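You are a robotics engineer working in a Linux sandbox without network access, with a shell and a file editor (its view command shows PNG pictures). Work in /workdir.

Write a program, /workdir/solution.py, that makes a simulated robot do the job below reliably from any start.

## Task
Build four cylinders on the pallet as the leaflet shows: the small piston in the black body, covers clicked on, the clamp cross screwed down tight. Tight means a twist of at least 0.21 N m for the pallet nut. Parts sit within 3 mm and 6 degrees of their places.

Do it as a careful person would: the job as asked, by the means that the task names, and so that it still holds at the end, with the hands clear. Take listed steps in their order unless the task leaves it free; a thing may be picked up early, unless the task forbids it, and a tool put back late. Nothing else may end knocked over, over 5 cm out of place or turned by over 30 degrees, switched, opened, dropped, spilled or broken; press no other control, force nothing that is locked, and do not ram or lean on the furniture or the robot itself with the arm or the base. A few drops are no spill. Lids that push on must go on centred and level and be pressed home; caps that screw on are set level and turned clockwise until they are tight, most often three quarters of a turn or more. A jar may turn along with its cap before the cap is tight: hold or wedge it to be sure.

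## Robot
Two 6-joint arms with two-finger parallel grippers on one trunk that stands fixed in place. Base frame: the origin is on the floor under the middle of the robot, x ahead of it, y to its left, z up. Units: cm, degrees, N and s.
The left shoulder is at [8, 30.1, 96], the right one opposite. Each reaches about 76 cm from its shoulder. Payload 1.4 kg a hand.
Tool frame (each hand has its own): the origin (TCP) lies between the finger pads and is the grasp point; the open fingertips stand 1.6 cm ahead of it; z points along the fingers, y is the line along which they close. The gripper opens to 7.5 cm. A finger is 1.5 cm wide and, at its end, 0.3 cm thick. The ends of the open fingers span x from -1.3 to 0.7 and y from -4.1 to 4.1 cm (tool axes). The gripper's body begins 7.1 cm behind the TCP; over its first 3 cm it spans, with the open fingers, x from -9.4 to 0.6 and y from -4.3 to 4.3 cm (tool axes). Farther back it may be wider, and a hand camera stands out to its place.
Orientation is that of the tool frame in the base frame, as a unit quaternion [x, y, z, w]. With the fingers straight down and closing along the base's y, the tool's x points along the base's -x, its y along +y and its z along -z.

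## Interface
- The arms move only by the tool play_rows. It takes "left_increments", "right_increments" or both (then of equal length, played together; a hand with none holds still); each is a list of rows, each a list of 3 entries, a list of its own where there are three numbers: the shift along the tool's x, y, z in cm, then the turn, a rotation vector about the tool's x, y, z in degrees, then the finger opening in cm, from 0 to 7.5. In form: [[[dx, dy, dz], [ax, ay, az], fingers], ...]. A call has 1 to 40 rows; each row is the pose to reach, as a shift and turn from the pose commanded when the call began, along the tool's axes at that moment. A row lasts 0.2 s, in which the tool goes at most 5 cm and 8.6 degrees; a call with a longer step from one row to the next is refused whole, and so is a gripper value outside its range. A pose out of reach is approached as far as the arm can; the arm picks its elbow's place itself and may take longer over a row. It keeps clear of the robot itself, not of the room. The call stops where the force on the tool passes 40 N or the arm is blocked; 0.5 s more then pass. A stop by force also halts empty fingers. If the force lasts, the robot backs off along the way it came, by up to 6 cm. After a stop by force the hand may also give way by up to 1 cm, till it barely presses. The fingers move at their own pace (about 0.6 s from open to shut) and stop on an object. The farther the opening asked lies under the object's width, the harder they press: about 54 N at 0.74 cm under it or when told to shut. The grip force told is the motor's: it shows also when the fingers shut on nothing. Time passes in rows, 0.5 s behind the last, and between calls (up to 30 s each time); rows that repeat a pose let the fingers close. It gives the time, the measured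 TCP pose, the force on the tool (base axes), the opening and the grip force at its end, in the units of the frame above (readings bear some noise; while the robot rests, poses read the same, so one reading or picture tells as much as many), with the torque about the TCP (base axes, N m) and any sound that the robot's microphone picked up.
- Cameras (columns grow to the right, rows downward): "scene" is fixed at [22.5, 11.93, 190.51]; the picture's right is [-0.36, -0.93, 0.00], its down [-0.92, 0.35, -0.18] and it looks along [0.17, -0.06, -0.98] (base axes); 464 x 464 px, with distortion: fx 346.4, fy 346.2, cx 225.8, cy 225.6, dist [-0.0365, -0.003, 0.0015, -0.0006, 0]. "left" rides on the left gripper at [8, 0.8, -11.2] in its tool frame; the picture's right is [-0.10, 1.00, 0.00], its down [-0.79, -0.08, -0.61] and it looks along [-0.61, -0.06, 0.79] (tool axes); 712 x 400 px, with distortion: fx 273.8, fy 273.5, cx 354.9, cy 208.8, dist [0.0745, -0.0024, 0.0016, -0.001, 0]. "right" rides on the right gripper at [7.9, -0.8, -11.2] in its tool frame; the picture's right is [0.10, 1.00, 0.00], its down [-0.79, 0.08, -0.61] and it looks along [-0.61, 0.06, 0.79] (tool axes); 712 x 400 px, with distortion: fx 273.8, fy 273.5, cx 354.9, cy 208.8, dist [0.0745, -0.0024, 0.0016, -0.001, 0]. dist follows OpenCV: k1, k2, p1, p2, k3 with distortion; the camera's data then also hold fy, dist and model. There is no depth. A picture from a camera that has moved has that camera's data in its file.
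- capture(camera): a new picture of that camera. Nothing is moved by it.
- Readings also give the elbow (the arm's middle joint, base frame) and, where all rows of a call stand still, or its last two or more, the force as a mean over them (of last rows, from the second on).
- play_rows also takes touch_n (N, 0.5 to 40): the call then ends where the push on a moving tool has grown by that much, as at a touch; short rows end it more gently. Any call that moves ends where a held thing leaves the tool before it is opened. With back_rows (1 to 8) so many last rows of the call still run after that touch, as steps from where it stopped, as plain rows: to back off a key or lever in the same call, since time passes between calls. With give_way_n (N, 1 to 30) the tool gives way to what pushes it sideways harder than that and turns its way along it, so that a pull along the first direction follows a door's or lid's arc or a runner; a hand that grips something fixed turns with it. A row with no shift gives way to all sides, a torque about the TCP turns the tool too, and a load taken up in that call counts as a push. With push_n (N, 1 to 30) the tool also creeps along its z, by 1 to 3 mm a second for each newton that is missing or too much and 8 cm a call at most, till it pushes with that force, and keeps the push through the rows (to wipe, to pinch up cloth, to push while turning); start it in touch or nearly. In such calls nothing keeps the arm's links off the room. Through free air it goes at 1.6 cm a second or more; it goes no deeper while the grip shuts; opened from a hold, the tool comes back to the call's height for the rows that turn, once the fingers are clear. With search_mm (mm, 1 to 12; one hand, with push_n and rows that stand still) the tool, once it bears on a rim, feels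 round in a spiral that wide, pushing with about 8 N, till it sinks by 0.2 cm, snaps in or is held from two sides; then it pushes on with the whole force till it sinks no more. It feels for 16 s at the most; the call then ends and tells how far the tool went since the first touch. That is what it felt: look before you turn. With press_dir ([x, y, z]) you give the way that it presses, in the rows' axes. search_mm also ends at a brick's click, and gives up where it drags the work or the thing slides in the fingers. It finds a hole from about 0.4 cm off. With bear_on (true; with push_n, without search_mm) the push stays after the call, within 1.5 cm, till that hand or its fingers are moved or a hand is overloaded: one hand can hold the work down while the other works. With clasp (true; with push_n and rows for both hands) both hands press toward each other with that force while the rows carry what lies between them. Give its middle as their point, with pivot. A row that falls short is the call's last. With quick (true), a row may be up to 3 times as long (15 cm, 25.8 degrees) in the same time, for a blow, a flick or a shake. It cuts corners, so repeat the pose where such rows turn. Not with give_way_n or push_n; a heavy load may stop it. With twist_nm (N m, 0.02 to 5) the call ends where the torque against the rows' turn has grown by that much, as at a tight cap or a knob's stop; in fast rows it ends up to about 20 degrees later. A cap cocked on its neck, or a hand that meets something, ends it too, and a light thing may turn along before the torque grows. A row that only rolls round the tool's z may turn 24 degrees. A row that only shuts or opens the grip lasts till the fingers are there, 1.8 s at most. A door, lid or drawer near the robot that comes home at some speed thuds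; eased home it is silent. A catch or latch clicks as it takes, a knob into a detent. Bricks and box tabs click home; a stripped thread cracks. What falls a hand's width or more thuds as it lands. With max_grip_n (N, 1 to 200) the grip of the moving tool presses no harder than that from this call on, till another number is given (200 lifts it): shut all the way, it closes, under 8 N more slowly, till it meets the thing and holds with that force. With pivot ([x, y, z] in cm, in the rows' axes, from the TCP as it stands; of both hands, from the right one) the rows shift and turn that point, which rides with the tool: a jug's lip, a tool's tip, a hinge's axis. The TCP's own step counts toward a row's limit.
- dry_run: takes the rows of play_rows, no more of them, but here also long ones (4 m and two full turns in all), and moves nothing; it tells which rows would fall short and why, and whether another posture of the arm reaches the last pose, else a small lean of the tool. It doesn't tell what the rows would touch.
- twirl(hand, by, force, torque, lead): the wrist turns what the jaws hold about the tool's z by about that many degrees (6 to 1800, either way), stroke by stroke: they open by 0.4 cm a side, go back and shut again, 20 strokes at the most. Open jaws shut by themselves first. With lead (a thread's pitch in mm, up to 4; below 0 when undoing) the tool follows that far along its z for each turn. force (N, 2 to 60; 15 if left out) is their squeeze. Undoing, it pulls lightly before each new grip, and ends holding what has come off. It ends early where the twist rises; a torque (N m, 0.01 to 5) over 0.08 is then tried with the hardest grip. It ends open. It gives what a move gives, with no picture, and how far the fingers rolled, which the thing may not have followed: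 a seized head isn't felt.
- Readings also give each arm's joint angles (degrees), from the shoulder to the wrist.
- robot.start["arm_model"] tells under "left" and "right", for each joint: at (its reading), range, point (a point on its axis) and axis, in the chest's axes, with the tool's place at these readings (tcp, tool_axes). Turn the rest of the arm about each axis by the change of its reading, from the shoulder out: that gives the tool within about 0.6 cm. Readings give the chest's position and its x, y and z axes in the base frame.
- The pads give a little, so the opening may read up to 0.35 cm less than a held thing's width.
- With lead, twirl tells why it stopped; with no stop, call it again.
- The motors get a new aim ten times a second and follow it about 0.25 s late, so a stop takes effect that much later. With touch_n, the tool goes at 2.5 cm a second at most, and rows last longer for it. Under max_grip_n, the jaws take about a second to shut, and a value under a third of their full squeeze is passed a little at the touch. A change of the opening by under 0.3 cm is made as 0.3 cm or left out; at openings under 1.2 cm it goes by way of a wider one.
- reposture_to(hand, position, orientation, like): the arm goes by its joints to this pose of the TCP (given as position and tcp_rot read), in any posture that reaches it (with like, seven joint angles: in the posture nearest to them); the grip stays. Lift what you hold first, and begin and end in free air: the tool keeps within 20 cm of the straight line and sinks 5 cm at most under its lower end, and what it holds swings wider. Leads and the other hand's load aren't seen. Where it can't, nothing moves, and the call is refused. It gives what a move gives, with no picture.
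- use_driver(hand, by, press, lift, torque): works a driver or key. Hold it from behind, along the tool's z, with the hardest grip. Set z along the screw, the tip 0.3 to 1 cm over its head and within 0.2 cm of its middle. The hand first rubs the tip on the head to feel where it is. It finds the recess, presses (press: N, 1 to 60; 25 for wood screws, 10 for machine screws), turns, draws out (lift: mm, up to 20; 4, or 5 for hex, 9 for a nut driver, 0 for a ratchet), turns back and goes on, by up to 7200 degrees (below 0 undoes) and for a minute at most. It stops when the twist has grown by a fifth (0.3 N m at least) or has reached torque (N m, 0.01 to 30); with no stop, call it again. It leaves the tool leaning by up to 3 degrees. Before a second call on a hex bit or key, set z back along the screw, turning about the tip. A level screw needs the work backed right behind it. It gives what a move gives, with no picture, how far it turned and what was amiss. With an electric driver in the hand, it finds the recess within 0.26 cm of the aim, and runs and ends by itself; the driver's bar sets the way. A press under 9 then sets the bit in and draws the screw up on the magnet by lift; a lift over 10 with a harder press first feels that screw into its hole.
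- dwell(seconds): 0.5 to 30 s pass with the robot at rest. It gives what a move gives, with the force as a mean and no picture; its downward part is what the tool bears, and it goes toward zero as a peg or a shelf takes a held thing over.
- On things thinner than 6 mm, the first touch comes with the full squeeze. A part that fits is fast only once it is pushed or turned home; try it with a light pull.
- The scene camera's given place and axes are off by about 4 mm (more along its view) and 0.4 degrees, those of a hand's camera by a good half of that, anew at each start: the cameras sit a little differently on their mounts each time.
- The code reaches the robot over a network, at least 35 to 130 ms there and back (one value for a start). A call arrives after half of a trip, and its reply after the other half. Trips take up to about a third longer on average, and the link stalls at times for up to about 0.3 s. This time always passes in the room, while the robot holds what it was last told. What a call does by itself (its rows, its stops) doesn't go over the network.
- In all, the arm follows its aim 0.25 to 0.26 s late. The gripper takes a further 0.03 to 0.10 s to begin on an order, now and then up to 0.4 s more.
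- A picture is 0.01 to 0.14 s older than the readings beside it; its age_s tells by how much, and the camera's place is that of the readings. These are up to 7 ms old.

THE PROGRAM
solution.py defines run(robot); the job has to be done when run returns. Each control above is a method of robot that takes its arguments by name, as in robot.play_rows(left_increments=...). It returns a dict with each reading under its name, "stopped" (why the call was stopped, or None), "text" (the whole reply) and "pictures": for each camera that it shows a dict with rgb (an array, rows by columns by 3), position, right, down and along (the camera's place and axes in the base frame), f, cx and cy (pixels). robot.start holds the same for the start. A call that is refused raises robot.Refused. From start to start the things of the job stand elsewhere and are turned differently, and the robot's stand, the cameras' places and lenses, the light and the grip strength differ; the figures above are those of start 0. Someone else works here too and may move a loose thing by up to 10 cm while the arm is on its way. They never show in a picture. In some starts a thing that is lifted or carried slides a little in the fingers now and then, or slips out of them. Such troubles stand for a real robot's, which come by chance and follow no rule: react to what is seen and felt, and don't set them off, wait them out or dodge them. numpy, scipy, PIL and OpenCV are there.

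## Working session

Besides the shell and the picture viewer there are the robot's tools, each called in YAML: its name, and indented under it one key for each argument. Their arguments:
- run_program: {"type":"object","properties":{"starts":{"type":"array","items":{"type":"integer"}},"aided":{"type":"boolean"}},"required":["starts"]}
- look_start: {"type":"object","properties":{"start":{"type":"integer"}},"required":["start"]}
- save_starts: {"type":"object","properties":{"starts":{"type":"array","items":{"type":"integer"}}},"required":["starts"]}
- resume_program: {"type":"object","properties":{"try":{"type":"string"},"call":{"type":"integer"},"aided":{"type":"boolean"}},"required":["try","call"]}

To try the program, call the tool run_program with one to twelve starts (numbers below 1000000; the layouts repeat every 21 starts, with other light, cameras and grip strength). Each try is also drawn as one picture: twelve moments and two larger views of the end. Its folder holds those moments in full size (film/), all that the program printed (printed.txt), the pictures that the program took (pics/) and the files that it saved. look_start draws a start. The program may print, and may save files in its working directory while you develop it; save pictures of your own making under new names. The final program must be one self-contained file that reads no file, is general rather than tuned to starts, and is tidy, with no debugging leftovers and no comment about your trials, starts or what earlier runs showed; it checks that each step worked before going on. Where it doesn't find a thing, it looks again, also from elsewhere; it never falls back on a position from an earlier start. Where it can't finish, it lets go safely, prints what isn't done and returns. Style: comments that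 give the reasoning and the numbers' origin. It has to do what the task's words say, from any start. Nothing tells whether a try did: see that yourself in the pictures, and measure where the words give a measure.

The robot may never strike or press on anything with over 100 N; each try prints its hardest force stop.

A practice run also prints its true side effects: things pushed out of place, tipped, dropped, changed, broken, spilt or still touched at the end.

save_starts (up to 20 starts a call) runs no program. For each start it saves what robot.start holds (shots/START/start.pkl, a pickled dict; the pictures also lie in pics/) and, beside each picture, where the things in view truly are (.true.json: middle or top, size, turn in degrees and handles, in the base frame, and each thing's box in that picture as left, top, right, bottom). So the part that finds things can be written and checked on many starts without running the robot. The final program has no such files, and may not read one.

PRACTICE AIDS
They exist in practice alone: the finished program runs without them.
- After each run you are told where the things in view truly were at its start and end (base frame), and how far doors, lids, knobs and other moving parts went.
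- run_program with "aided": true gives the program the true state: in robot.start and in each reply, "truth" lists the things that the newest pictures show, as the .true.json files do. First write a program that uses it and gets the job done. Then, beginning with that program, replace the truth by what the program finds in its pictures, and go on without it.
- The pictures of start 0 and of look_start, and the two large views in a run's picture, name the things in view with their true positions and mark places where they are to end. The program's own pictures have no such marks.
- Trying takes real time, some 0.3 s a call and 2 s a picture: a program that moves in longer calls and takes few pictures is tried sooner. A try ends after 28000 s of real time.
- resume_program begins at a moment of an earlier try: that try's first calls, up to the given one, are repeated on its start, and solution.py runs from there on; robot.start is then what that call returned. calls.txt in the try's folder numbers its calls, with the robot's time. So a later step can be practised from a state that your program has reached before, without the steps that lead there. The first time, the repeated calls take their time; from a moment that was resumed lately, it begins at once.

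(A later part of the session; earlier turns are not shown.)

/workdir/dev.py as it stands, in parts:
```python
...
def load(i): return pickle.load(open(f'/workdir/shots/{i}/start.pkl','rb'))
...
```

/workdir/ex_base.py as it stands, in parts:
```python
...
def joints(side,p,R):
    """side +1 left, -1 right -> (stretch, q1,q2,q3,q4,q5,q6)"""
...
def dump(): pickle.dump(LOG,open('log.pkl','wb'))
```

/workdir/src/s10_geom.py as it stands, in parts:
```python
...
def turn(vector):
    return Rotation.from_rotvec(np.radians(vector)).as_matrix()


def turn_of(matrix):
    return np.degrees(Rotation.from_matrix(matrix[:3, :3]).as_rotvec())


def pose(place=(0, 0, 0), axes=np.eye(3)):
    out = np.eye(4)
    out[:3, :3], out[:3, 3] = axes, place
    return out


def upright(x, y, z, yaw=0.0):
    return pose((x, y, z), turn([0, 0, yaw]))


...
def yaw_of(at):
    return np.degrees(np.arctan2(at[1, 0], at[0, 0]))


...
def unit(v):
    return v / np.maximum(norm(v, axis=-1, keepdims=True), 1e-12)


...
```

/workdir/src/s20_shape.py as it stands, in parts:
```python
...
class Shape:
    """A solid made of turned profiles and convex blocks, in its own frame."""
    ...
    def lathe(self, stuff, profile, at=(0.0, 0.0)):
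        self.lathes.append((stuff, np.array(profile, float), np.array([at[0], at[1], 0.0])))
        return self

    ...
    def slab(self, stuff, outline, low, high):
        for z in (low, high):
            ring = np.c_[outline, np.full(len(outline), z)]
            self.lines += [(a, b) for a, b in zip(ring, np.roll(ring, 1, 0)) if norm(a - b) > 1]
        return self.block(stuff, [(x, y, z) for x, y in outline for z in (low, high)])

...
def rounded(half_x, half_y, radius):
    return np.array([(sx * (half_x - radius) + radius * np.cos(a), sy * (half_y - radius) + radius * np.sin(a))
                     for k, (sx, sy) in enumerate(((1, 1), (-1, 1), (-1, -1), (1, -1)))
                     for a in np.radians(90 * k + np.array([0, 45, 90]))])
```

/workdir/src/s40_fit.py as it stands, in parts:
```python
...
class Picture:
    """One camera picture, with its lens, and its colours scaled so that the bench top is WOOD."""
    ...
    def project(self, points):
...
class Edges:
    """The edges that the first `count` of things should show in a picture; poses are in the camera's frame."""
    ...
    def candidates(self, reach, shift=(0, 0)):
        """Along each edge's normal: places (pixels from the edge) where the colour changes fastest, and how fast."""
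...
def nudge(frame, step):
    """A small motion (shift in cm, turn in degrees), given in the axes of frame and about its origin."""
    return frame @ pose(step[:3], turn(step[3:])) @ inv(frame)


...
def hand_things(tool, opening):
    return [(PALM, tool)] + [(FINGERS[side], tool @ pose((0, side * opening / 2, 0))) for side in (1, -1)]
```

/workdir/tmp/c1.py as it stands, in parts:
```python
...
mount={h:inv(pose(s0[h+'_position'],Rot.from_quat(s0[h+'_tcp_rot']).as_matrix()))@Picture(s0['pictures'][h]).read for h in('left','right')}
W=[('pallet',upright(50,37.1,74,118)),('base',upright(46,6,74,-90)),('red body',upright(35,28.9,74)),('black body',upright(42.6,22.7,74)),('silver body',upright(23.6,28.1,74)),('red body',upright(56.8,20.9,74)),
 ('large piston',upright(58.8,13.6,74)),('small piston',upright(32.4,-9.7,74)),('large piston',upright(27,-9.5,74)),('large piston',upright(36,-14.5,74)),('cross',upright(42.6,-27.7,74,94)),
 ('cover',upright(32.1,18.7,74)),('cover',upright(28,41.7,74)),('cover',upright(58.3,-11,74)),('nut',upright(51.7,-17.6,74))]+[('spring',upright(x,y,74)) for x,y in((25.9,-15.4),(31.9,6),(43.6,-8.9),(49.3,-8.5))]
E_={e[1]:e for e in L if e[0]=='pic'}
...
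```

View /workdir/tmp/a.png

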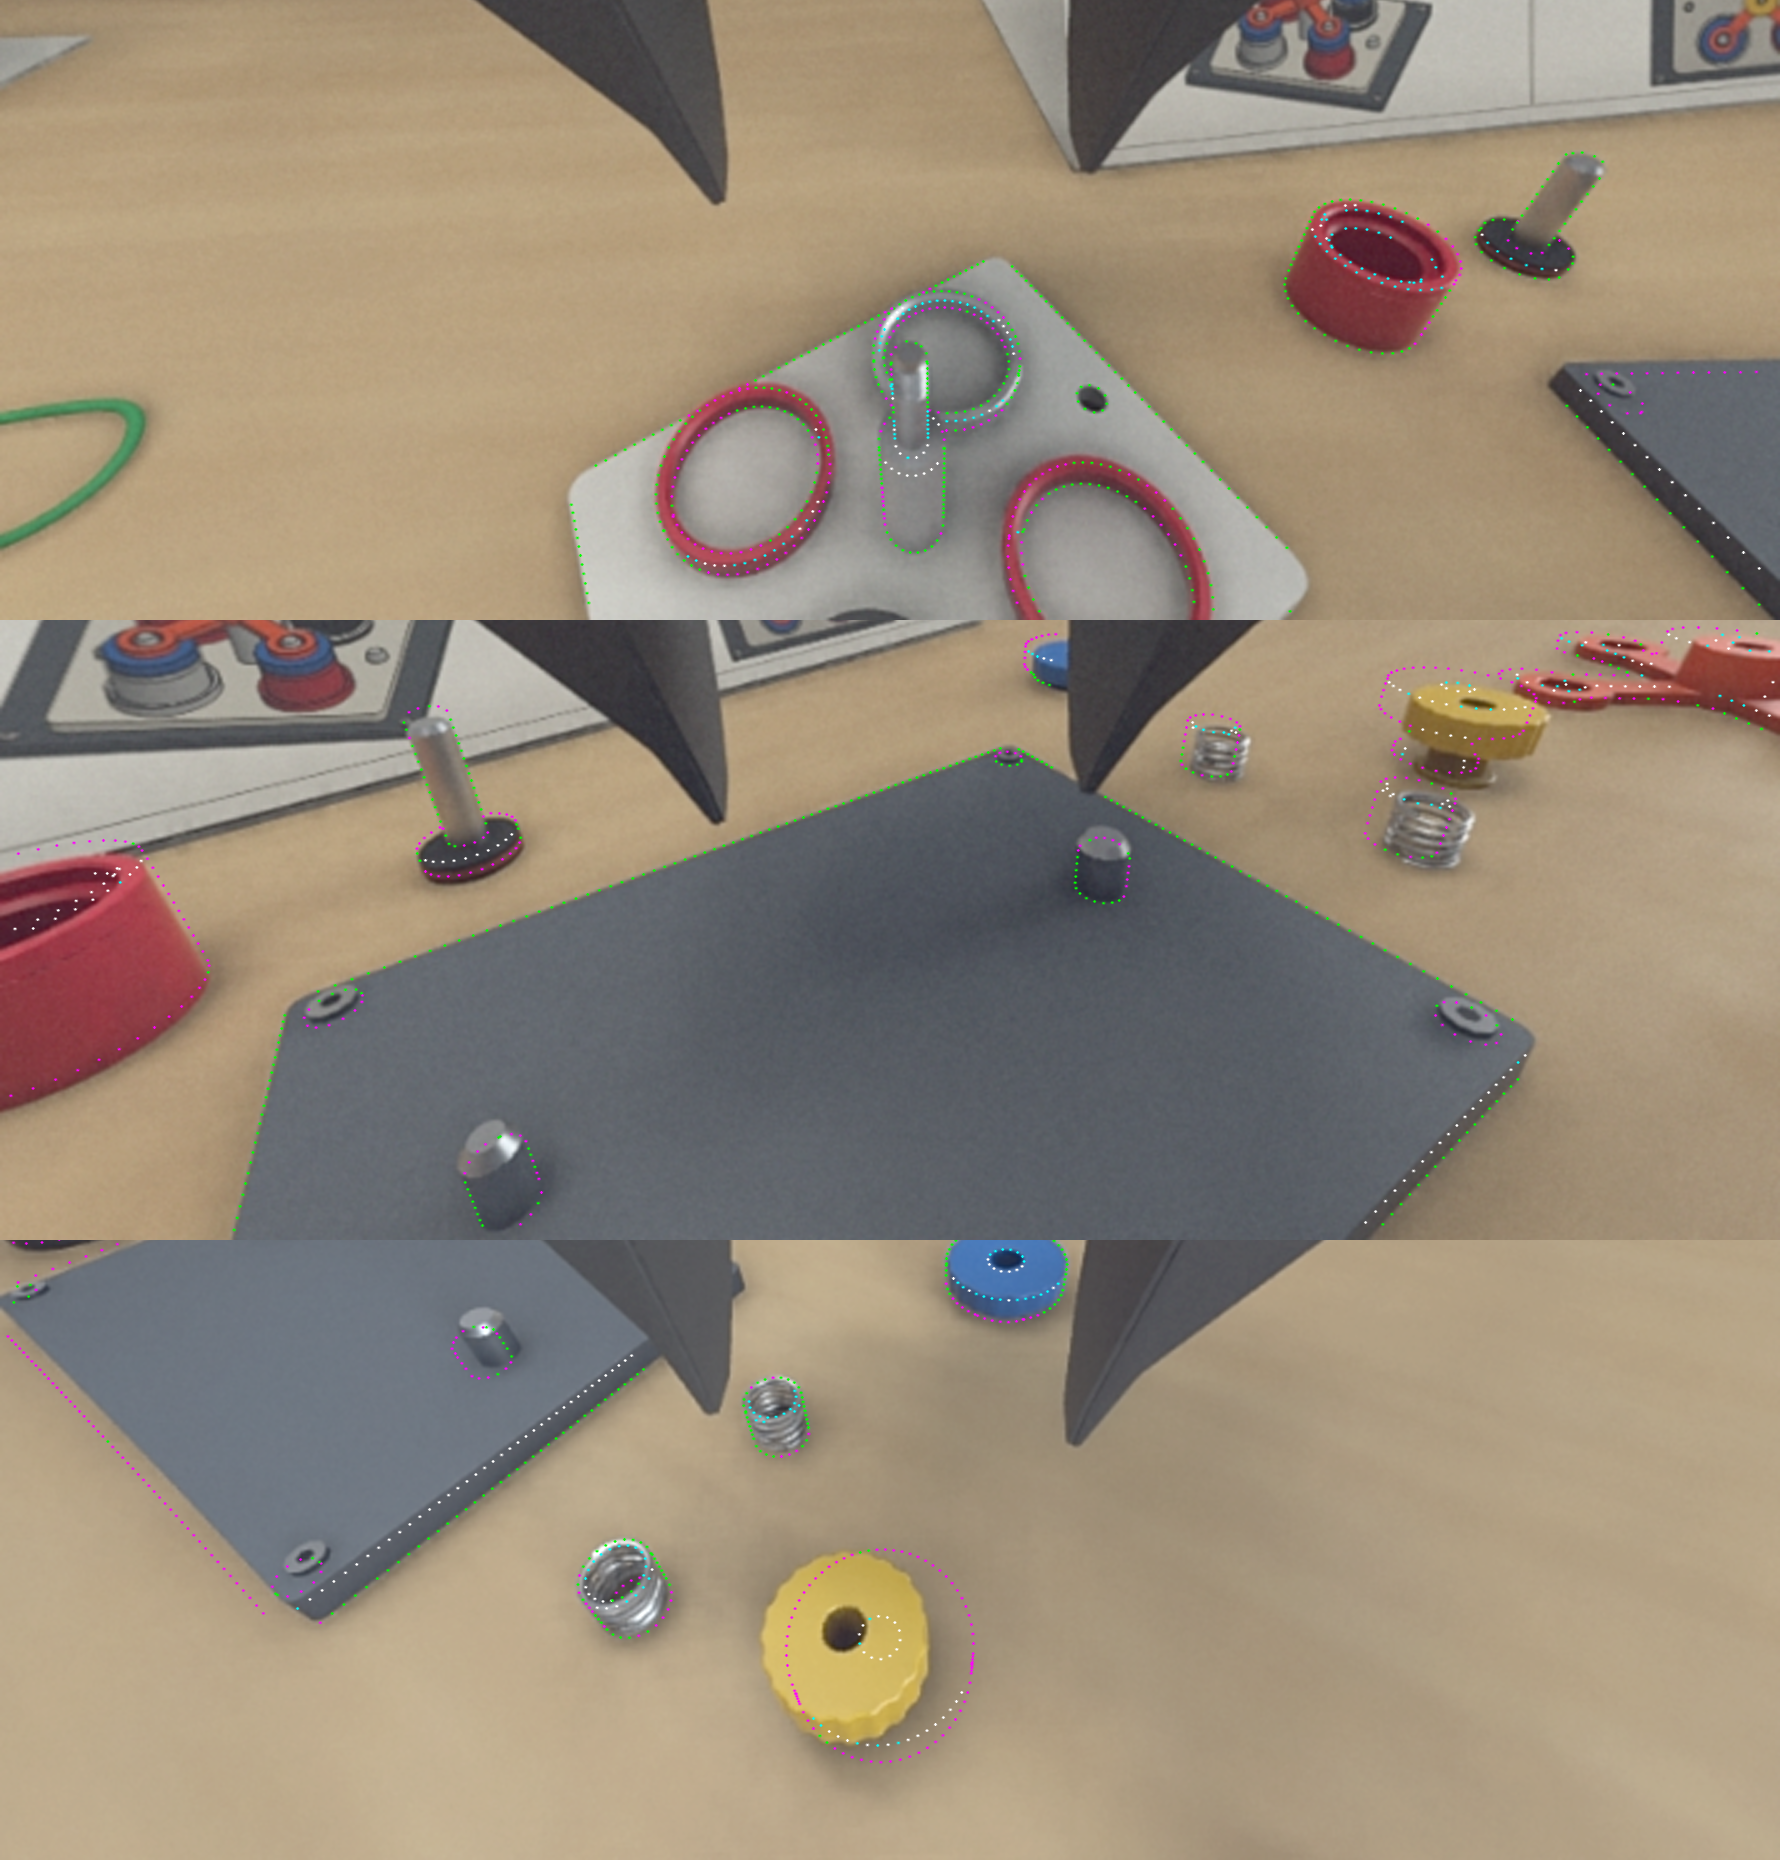

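```bash
cd /workdir; cat > tmp/pm.py <<'E'
import scipy.sparse as sp
PAR=dict(bx=10,by=7.2,bt=.8,pin=6.6,pr0=.6,pr1=.4,ph=1.4,pc=.18,pcz=.25,sx=9.2,sy=6.4,sr=.45,sh=.08,
 px=7.9,py=6.2,deck=.8,pitch=3.42,ro=2.4,ri=2.08,rh=.55,rc=.12,h0=.63,h1=.43,tr=.8,th=4.6,sr2=.4,top=8.1,tc=.12,tcz=.2,
 br=2.0,bh=3.15,cb=1.6,cbc=.12,cbz=2.6,bore=1.3,bore_s=1.0,bc=.12,
 lr=1.25,lh=.5,smr=.95,smh=.5,rod=.5,pt=4.6,ptc=.12,spr=.8,sph=1.6,
 cr=1.98,ch=1.36,cz=.5,plug=1.55,chole=.6,
 hub=1.38,hubh=2.2,hubi=.5,eo=1.22,ei=.7,eh=.48,arm=.6,ah=.48,
 nr=1.78,nh=2.6,nz=1.6,nn=.8,nc=1.1,ncz=.2,ni=.45)
def build(P):
    g=type('G',(),P); S=dict(SHAPES)
    s=Shape().slab(PLATE,rounded(g.bx,g.by,.2),0,g.bt)
    for x,r in((g.pin,g.pr0),(-g.pin,g.pr1)): s.lathe(STEEL,[(r,g.bt),(r,g.bt+g.ph-g.pcz),(r-g.pc,g.bt+g.ph),(0,g.bt+g.ph)],(x,0))
    for x in(-g.sx,g.sx):
        for y in(-g.sy,g.sy): s.lathe(STEEL,[(g.sr,g.bt+g.sh),(0,g.bt+g.sh)],(x,y))
    S['base']=s
    s=Shape().slab(WHITE,rounded(g.px,g.py,.5),0,g.deck); D=g.deck
    for at,st in NESTS: s.lathe(st,[(g.ro,D),(g.ro,D+g.rh),(g.ri+g.rc,D+g.rh),(g.ri,D+g.rh-g.rc),(g.ri,D)],np.sign(at)*g.pitch)
    for x,r in((g.pin,g.h0),(-g.pin,g.h1)): s.lathe(HOLE,[(r,D+.005),(0,D+.005)],(x,0))
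    S['pallet']=s.lathe(SILVER,[(g.tr,D),(g.tr,g.th),(g.sr2,g.th),(g.sr2,g.top-g.tcz),(g.sr2-g.tc,g.top),(0,g.top)])
    for n,st,b in(('red',RED,g.bore),('black',BLACK,g.bore_s),('silver',SILVER,g.bore)):
        S[n+' body']=Shape().lathe(st,[(0,0),(g.br,0),(g.br,g.bh),(g.cb+g.cbc,g.bh),(g.cb,g.bh-g.cbc),(g.cb,g.cbz),(b+g.bc,g.cbz),(b,g.cbz-g.bc),(b,.4),(0,.4)])
    for n,a,b,r,h in(('large',BLACK,STEEL,g.lr,g.lh),('small',BRASS,BRASS,g.smr,g.smh)):
        S[n+' piston']=Shape().lathe(a,[(0,0),(r,0),(r,h),(0,h)]).lathe(b,[(g.rod,h),(g.rod,g.pt-g.ptc),(g.rod-g.ptc,g.pt),(0,g.pt)])
    S['spring']=Shape().lathe(COIL,[(0,0),(g.spr,0),(g.spr,g.sph),(0,g.sph)])
    S['cover']=Shape().lathe(BLUE,[(g.chole,0),(g.plug,0),(g.plug,g.cz),(g.cr,g.cz),(g.cr,g.ch),(g.chole,g.ch),(g.chole,0)])
    s=Shape().lathe(ORANGE,[(g.hubi,0),(g.hub,0),(g.hub,g.hubh),(g.hubi,g.hubh),(g.hubi,0)])
    for at,_ in NESTS:
        x,y=np.sign(at)*g.pitch
        s.lathe(ORANGE,[(g.ei,0),(g.eo,0),(g.eo,g.eh),(g.ei,g.eh),(g.ei,0)],(x,y))
        o,c=unit(np.array([x,y])),unit(np.array([-y,x]))
        s.slab(ORANGE,np.array([o*a+c*b for a,b in((1,-g.arm),(3.9,-g.arm),(3.9,g.arm),(1,g.arm))]),0,g.ah)
    S['cross']=s
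    S['nut']=Shape().lathe(YELLOW,[(g.ni,0),(g.nc,0),(g.nc,g.ncz),(g.nn,g.ncz),(g.nn,g.nz),(g.nr,g.nz),(g.nr,g.nh),(g.ni,g.nh),(g.ni,0)])
    return S
def dshape(a,b,own,num):
    """displacement of samples between shapes a and b"""
    out=np.zeros_like(own)
    for n in np.unique(num):
        m=num==n
        if n>=1000:
            if len(a.lines)!=len(b.lines): continue
            (p,q),(p2,q2)=a.lines[n-1000],b.lines[n-1000]; t=((own[m]-p)@(q-p)/norm(q-p)**2)[:,None]; out[m]=(p2-p)*(1-t)+(q2-q)*t
        else:
            li,j=divmod(n,40); _,pa,at=a.lathes[li]; _,pb,at2=b.lathes[li]; d=(pb-pa)[j%20]
            out[m]=at2-at+unit((own[m]-at)*[1,1,0])*d[0]+UP*d[1]*(j<20)
    return out
def ba(views,PAR,objs,width,reach,psig=0.15,fixed=()):
    """views: dict(pic,eye,things=[objkey],extra=callable(C)->things); objs: key->[name,pose,sigma6,pose0]"""
    S=build(PAR); keys=[k for k in PAR if k not in fixed]; dS=[build({**PAR,k:PAR[k]+1e-3}) for k in keys]
    oc={k:len(keys)+6*i for i,k in enumerate(objs)}; c0=len(keys)+6*len(objs); N=c0+6*len(views)
    prior=np.r_[[1/psig**2]*len(keys),np.concatenate([1/np.maximum(objs[k][2],1e-4)**2 for k in objs]),[1,1,1,.1,.1,.1]*len(views)]
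    x0=np.zeros(N)
    for k,o in objs.items():
        d=inv(o[3])@o[1]; x0[oc[k]:oc[k]+6]=np.r_[d[:3,3],turn_of(d)]
    data=[]
    for vi,v in enumerate(views):
        pic=v['pic']; C=inv(v['eye']); th=[(S[objs[k][0]],C@objs[k][1]) for k in v['things']]
        e=Edges(pic,th+v['extra'](C),len(th),outline_only=reach>4.5); place,st=e.candidates(reach); X=e.points
        pull=np.stack([((pic.project(X+1e-3*a)-pic.project(X))*e.normal).sum(1) for a in np.eye(3)],1)*1e3
        A=np.zeros((len(X),N)); A[:,c0+6*vi:c0+6*vi+6]=np.c_[pull,np.radians(np.cross(X,pull))]
        for i,k in enumerate(v['things']):
            m=e.owner==i
            if not m.any(): continue
            pl=pull[m]@th[i][1][:3,:3]; n=objs[k][0]
            A[m,oc[k]:oc[k]+6]=np.c_[pl,np.radians(np.cross(e.own[m],pl))]
            for pi,D in enumerate(dS):
                if DEP[keys[pi]] & {n}: A[m,pi]=(dshape(S[n],D[n],e.own[m],e.number[m])*pl).sum(1)*1e3
        data.append((sp.csr_matrix(A),place,st,e))
    x=np.zeros(N)
    for wd in np.geomspace(max(width,reach*.6),width,5):
        H=np.diag(prior); gq=-prior*x0; tot=[]
        for (A,place,st,e),v in zip(data,views):
            off=A@x; j=(st/(st+15)*np.exp(-.5*((place-off[:,None])/(1.5*wd))**2)).argmax(1); r=np.arange(len(j)); aim=place[r,j]; s=st[r,j]
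            w=e.weight*s*s/(s*s+25)/(1+((aim-off)/wd)**2)**2
            H+=(A.T@sp.diags(w)@A).toarray(); gq+=A.T@(w*aim)
            v['share']=float((e.weight*e.change)@((abs(aim-off)<1)&(s>4))/max((e.weight*e.change).sum(),1)); v['res']=(e,aim-off,w)
        x=np.linalg.solve(H,gq)
    sd=np.sqrt(np.diag(inv(H)))
    for i,k in enumerate(keys): PAR[k]+=x[i]
    for k,o in objs.items(): o[1]=nudge(o[1],x[oc[k]:oc[k]+6])@o[1]
    for vi,v in enumerate(views): v['eye']=inv(nudge(np.eye(4),x[c0+6*vi:c0+6*vi+6])@inv(v['eye']))
    return dict(zip(keys,sd))
def _dep():
    S=build(PAR); out={}
    for k in PAR:
        D=build({**PAR,k:PAR[k]+1e-3}); out[k]={n for n in S if any(not np.array_equal(a[1],b[1]) or not np.array_equal(a[2],b[2]) for a,b in zip(S[n].lathes,D[n].lathes)) or not np.array_equal(S[n].lines,D[n].lines)}
    return out
DEP=_dep()
E
cat > tmp/c4.py <<'E'
exec(open('/workdir/tmp/c1.py').read().split("if __name__")[0]); exec(open('/workdir/tmp/pm.py').read())
W[1]=('base',upright(46.15,7,74,-90)); W[14]=('nut',upright(45.4,-14.7,74))
_,eyes=pickle.load(open('/workdir/tmp/c2.pkl','rb'))
objs={i:[n,at,np.array([.5,.5,0,0,0,.5] if i in(1,14) else [.01,.01,0,0,0,.2]),at] for i,(n,at) in enumerate(W)}
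views=[]
for t in eyes:
    e=E_[t]; tool=inv(mount[e[2]])
    views.append(dict(tag=t,pic=Picture(e[3]),eye=eyes[t],things=list(objs),extra=lambda C,tool=tool:hand_things(tool,7.5)+[(SHAPES['table'],C@upright(0,0,74))]))
for reach,width in((12,5),(10,4),(8,3),(6,2),(5,1.5),(4,1),(3,.8),(3,.7),(2,.6)):
    sd=ba(views,PAR,objs,width,reach,psig=0.05,fixed=('px','py','rc','cbc','bc','tc','ptc') if reach>4 else ()); print(reach,np.round([v['share'] for v in views],2).tolist())
print('  '.join('%s=%.3f(%.0f)'%(k,PAR[k],1000*sd[k]) for k in sd))
print([(o[0],o[1][:2,3].round(2).tolist(),round(float(yaw_of(o[1])),1)) for o in objs.values()])
pickle.dump((PAR,objs,{v['tag']:v['eye'] for v in views}),open('/workdir/tmp/c4.pkl','wb'))
E
time python3 tmp/c4.py
```

```text
12 [0.87, 0.84, 0.84, 0.8, 0.75, 0.83, 0.86, 0.87, 0.65, 0.61, 0.67, 0.65, 0.6, 0.71, 0.62, 0.87, 0.81, 0.64, 0.59, 0.78, 0.79, 0.63, 0.56, 0.78, 0.78, 0.76, 0.81, 0.81]
10 [0.9, 0.86, 0.88, 0.85, 0.8, 0.87, 0.88, 0.89, 0.82, 0.82, 0.87, 0.86, 0.83, 0.83, 0.83, 0.91, 0.87, 0.85, 0.79, 0.88, 0.84, 0.85, 0.79, 0.85, 0.85, 0.84, 0.85, 0.85]
8 [0.92, 0.88, 0.91, 0.86, 0.83, 0.89, 0.89, 0.91, 0.88, 0.87, 0.9, 0.89, 0.89, 0.86, 0.88, 0.93, 0.87, 0.87, 0.86, 0.88, 0.86, 0.86, 0.81, 0.87, 0.86, 0.84, 0.86, 0.86]
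6 [0.94, 0.91, 0.94, 0.89, 0.84, 0.93, 0.91, 0.92, 0.9, 0.89, 0.91, 0.94, 0.92, 0.89, 0.9, 0.95, 0.89, 0.9, 0.89, 0.9, 0.9, 0.89, 0.85, 0.89, 0.89, 0.86, 0.87, 0.88]
5 [0.94, 0.92, 0.96, 0.92, 0.85, 0.93, 0.92, 0.93, 0.9, 0.89, 0.92, 0.96, 0.93, 0.88, 0.89, 0.95, 0.92, 0.92, 0.92, 0.92, 0.91, 0.91, 0.87, 0.89, 0.89, 0.85, 0.89, 0.9]
4 [0.95, 0.93, 0.97, 0.93, 0.85, 0.94, 0.92, 0.93, 0.9, 0.9, 0.92, 0.94, 0.93, 0.88, 0.91, 0.96, 0.88, 0.91, 0.91, 0.9, 0.92, 0.92, 0.88, 0.9, 0.9, 0.88, 0.9, 0.9]
3 [0.95, 0.93, 0.97, 0.94, 0.85, 0.94, 0.92, 0.94, 0.9, 0.9, 0.93, 0.96, 0.94, 0.87, 0.92, 0.96, 0.87, 0.95, 0.95, 0.93, 0.92, 0.93, 0.89, 0.91, 0.91, 0.89, 0.91, 0.9]
3 [0.95, 0.93, 0.97, 0.94, 0.85, 0.94, 0.92, 0.94, 0.9, 0.9, 0.93, 0.96, 0.94, 0.86, 0.91, 0.96, 0.88, 0.94, 0.96, 0.93, 0.92, 0.93, 0.9, 0.91, 0.91, 0.89, 0.91, 0.9]
2 [0.95, 0.92, 0.97, 0.94, 0.85, 0.94, 0.92, 0.94, 0.9, 0.9, 0.93, 0.95, 0.94, 0.85, 0.91, 0.96, 0.89, 0.94, 0.96, 0.93, 0.93, 0.93, 0.9, 0.92, 0.91, 0.89, 0.91, 0.9]
bx=10.001(5)  by=7.198(4)  bt=0.936(6)  pin=6.605(6)  pr0=0.588(6)  pr1=0.388(6)  ph=1.526(11)  pc=0.152(10)  pcz=0.268(31)  sx=9.196(10)  sy=6.401(10)  sr=0.382(6)  sh=0.221(9)  px=7.918(6)  py=6.200(6)  deck=0.747(9)  pitch=3.408(3)  ro=2.436(3)  ri=2.067(4)  rh=0.754(7)  rc=0.121(9)  h0=0.628(14)  h1=0.421(10)  tr=0.800(5)  th=4.899(18)  sr2=0.397(6)  top=8.042(22)  tc=0.106(17)  tcz=0.292(46)  br=1.969(3)  bh=3.112(7)  cb=1.591(7)  cbc=0.010(7)  cbz=2.673(17)  bore=1.280(29)  bore_s=0.986(37)  bc=0.179(34)  lr=1.234(5)  lh=0.654(11)  smr=0.944(15)  smh=0.136(44)  rod=0.488(4)  pt=4.543(23)  ptc=0.133(28)  spr=0.798(4)  sph=1.399(10)  cr=1.959(7)  ch=1.313(10)  cz=0.469(17)  plug=1.513(15)  chole=0.508(21)  hub=1.301(5)  hubh=2.132(11)  hubi=0.454(9)  eo=1.303(4)  ei=0.758(6)  eh=0.518(9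)  arm=0.611(4)  ah=0.515(12)  nr=1.573(4)  nh=2.544(9)  nz=1.407(13)  nn=0.731(17)  nc=0.979(9)  ncz=0.275(21)  ni=0.422(10)
[('pallet', [50.0, 37.09], 118.2), ('base', [46.52, 6.96], -90.0), ('red body', [35.01, 28.9], -0.0), ('black body', [42.6, 22.71], 0.0), ('silver body', [23.6, 28.1], 0.0), ('red body', [56.8, 20.91], 0.0), ('large piston', [58.8, 13.6], -0.0), ('small piston', [32.4, -9.7], -0.0), ('large piston', [27.0, -9.5], 0.0), ('large piston', [36.01, -14.51], 0.0), ('cross', [42.59, -27.7], 93.7), ('cover', [32.1, 18.7], -0.0), ('cover', [28.0, 41.7], 0.0), ('cover', [58.29, -11.0], 0.0), ('nut', [45.11, -14.4], 0.0), ('spring', [25.9, -15.4], 0.0), ('spring', [31.9, 6.0], 0.0), ('spring', [43.6, -8.9], -0.0), ('spring', [49.31, -8.5], -0.0)]
real	0m14.443s
user	0m15.334s
sys	0m0.175s
```

```bash
cd /workdir; cat > tmp/c5.py <<'E'
exec(open('/workdir/tmp/c1.py').read().split("if __name__")[0])
from ex_base import joints
from scipy.optimize import least_squares
PAR,objs,eyes=pickle.load(open('/workdir/tmp/c4.pkl','rb'))
np.set_printoptions(suppress=True,linewidth=200)
def FK(side,q):
    q1,q2,q3,q4,q5,q6=q
    T=pose((6,30*side,96),turn([0,0,-side*q1]))@pose((2,0,0),turn([0,q2,0]))@pose((0,0,26.4),turn([0,q3-13.76,0]))@pose((0,0,25.225),turn([0,q4+13.76,0]))
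    T=T@pose((0,0,7.4),turn([-side*(q5-90),0,0]))@pose((0,0,0),turn([0,0,-side*q6]))@pose((4.4,0,16.63))
    return T
D={'left':[],'right':[]}
for t,eye in eyes.items():
    e=E_[t];h=e[2];side=1 if h=='left' else -1
    rd=Picture(e[3]).read@inv(mount[h]); tr=eye@inv(mount[h])
    q=joints(side,rd[:3,3],rd[:3,:3])[1:]
    dq=joints(side,tr[:3,3],tr[:3,:3])[1:]-q
    print(t,q.round(0),'dp',(tr-rd)[:3,3].round(2),'dR',turn_of(tr@inv(rd)).round(2),'tool',turn_of(inv(rd)@tr).round(2),'dq',dq.round(2), norm(FK(side,q)-rd).round(3))
    D[h].append((q,tr))
for h,side in(('left',1),('right',-1)):
  for model in (0,1):
    def res(x):
        out=[]
        for q,tr in D[h]:
            T=FK(side,q+x[:6])@pose(x[6:9],turn(x[9:12]))
            if model: T=pose(x[12:15],turn(x[15:18]))@T
            out+=[(T-tr)[:3,3]*3,turn_of(T@inv(tr))]
        return np.r_[np.concatenate(out),x[6:]*.05]
    r=least_squares(res,np.zeros(18)); R=r.fun[:-12].reshape(-1,6)/[3,3,3,1,1,1]
    print(h,r.x.round(2),'rms',R.std(0).round(2))
E
python3 tmp/c5.py
```

```text
b0 [-8. 56. 40. 84. 90. -8.] dp [ 0.07  0.22 -0.19] dR [ 0.67 -3.18  2.59] tool [-0.67 -3.18 -2.59] dq [-0.38 -5.23  9.62 -7.62  0.27  2.2 ] 0.0
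b1 [-9. 42. 71. 52. 88. -8.] dp [0.09 0.21 0.16] dR [ 0.04 -3.01  2.56] tool [-0.68 -3.01 -2.47] dq [-0.37 -2.86  4.78 -4.99  0.19  2.23] 0.0
b2 [-10.  27. 103.  16.  85.  -8.] dp [-0.03  0.25  0.61] dR [-0.8  -3.01  2.33] tool [-0.66 -3.   -2.38] dq [-0.52 -2.25  3.28 -4.06 -0.02  2.24] 0.0
b3 [ -5.  29.  99.  22. 110.  30.] dp [-0.1   0.28  0.55] dR [-0.82 -3.99  2.38] tool [ 1.22 -2.53 -3.79] dq [-0.53 -2.74  4.11 -4.5  -0.01  2.31] 0.0
b4 [-15.  33.  92.  32.  62. -49.] dp [0.03 0.25 0.41] dR [-0.28 -2.08  2.35] tool [-2.28 -1.77 -1.29] dq [-0.41 -2.11  3.24 -4.18  0.06  2.38] 0.0
b5 [-11.  42.  73.  65.  70. -91.] dp [0.12 0.35 0.06] dR [ 0.52 -2.45  2.73] tool [-3.29  0.08 -1.7 ] dq [-0.38 -2.6   4.31 -5.08  0.09  2.5 ] 0.0
b6 [ -7.  39.  78.  56. 109.  71.] dp [-0.02  0.33  0.13] dR [ 0.31 -3.9   2.73] tool [ 2.62 -1.01 -3.86] dq [-0.45 -3.35  5.53 -5.3   0.12  2.42] 0.0
b7 [-9. 41. 65. 63. 88. -8.] dp [0.1  0.26 0.08] dR [ 0.24 -3.11  2.65] tool [-0.7  -3.11 -2.56] dq [-0.45 -3.18  5.19 -5.18  0.2   2.2 ] 0.0
b8 [31. 56. 40. 79. 90.  1.] dp [-0.08 -0.51 -0.26] dR [-1.18 -3.02  2.62] tool [-0.72 -3.21 -2.56] dq [ 0.62 -4.92  9.47 -7.72  0.93  3.15] 0.0
b9 [31. 50. 65. 55. 90.  1.] dp [ 0.06 -0.44 -0.13] dR [-1.33 -2.85  2.72] tool [-0.7  -3.14 -2.64] dq [ 0.47 -2.67  5.15 -5.58  0.94  3.07] 0.0
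b10 [30. 43. 89. 24. 90.  0.] dp [-0.02 -0.48  0.27] dR [-1.81 -2.39  2.54] tool [-0.7  -2.99 -2.46] dq [ 0.59 -1.88  3.57 -4.65  1.05  2.97] 0.0
b11 [ 29.  37. 103.   1.  89.  -1.] dp [-0.15 -0.41  0.6 ] dR [-2.3  -2.06  2.21] tool [-0.64 -2.93 -2.33] dq [ 0.6  -1.72  3.15 -4.35  1.06  2.8 ] 0.0
b12 [ 32.  43.  82.  36. 107.  39.] dp [-0.01 -0.31  0.21] dR [-2.19 -2.98  2.55] tool [ 1.34 -2.55 -3.45] dq [ 0.4  -2.43  4.48 -4.87  0.79  2.98] 0.0
b13 [ 29.  39.  89.  33.  74. -38.] dp [-0.01 -0.52  0.21] dR [-1.25 -2.15  2.59] tool [-2.54 -1.9  -1.68] dq [ 0.74 -1.89  3.43 -4.87  1.16  3.24] 0.0
b14 [31. 49. 66. 55. 90.  1.] dp [ 0.09 -0.41 -0.1 ] dR [-1.39 -2.85  2.78] tool [-0.71 -3.17 -2.69] dq [ 0.42 -2.69  5.12 -5.56  0.92  3.07] 0.0
black [ 10.  31. 114.   0.  90.   0.] dp [0.01 0.01 0.62] dR [-1.64 -2.94  2.53] tool [-0.52 -3.17 -2.72] dq [-0.06 -2.02  3.38 -4.51  0.58  2.63] 0.0
r0 [ 3. 49. 77. 53. 90.  3.] dp [-0.03 -0.27  0.33] dR [ 3.61  2.48 -1.32] tool [-3.61  2.48  1.35] dq [-1.82  2.05 -4.04  4.36 -3.7  -0.55] 0.0
r1 [  3.  36. 103.  22.  91.   3.] dp [-0.21 -0.41 -0.13] dR [ 3.53  2.84 -0.01] tool [-3.32  2.85  1.18] dq [-2.09  1.66 -2.9   3.97 -4.1  -0.85] 0.0
r2 [  4.  30. 122. -11.  92.   3.] dp [-0.15 -0.44 -0.62] dR [2.85 2.88 1.44] tool [-3.11  2.88  0.71] dq [-2.2   1.47 -2.36  3.65 -4.58 -1.02] 0.0
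r3 [  2.  32.  90.  38.  84. -16.] dp [-0.23 -0.29 -0.06] dR [3.49 2.79 0.08] tool [-4.    1.43  1.38] dq [-1.81  1.94 -3.2   4.06 -3.97 -0.71] 0.0
r4 [22. 38. 82. 41. 87. -7.] dp [-0.18 -0.91 -0.38] dR [2.02 3.87 0.06] tool [-3.48  2.34  1.22] dq [-2.25  1.8  -2.44  3.61 -3.85 -1.14] 0.0
r5 [23. 52. 70. 48. 89. -7.] dp [-0.08 -1.06 -0.2 ] dR [ 2.14  3.96 -0.79] tool [-3.63  2.35  1.46] dq [-2.39  2.17 -3.45  4.23 -3.65 -1.06] 0.0
r6 [22. 41. 99.  7. 85. -7.] dp [-0.18 -0.93 -0.7 ] dR [1.58 3.83 1.18] tool [-3.38  2.52  0.89] dq [-2.24  1.67 -2.35  3.89 -4.21 -1.37] 0.0
r7 [21. 34. 94. 18. 85. -7.] dp [-0.24 -0.89 -0.72] dR [1.57 3.77 1.12] tool [-3.31  2.47  0.91] dq [-2.14  1.66 -2.    3.48 -4.1  -1.26] 0.0
r8 [21. 34. 94. 18. 85. -7.] dp [-0.23 -0.89 -0.72] dR [1.57 3.77 1.12] tool [-3.32  2.48  0.91] dq [-2.14  1.67 -2.01  3.49 -4.1  -1.26] 0.0
r9 [41. 53. 69. 28. 90.  0.] dp [ 0.13 -1.61 -1.08] dR [0.03 4.39 0.92] tool [-2.93  3.33  0.65] dq [-2.49  1.7  -1.66  3.39 -4.1  -1.65] 0.0
f0 [ 29.  26.  90.  42.  56. -54.] dp [ 0.11 -1.22 -0.28] dR [1.21 4.3  0.11] tool [-3.37 -1.18  2.69] dq [-2.73  2.29 -2.76  4.93 -3.83 -2.02] 0.0
f1 [ 28.  26.  90.  42.  56. -55.] dp [ 0.11 -1.19 -0.27] dR [1.28 4.3  0.11] tool [-3.38 -1.26  2.67] dq [-2.73  2.32 -2.76  4.89 -3.86 -2.02] 0.0
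left [ 0.1  -3.02  3.6  -3.67  0.31  2.7   0.26  0.15  0.63 -0.3  -0.02 -0.01  0.    0.    0.    0.    0.    0.  ] rms [0.1  0.28 0.2  0.24 0.08 0.09]
left [-0.07  0.41  0.44 -3.26  0.14  2.68 -0.03  0.25  0.18 -0.2   0.07 -0.02  0.16  0.19 -0.1   0.1  -0.83 -0.07] rms [0.04 0.06 0.02 0.05 0.09 0.08]
right [-2.3   3.4  -3.52  3.56 -2.62 -1.18 -0.1   0.6  -0.79 -1.35 -0.6  -0.04  0.    0.    0.    0.    0.    0.  ] rms [0.11 0.18 0.18 0.26 0.21 0.24]
right [-2.29  1.31 -0.46  2.8  -4.46  0.03  0.12  0.09 -0.45 -0.14 -0.06 -0.01  2.23 -1.8  -0.87 -0.77 -0.99  0.95] rms [0.03 0.07 0.03 0.07 0.1  0.09]
```

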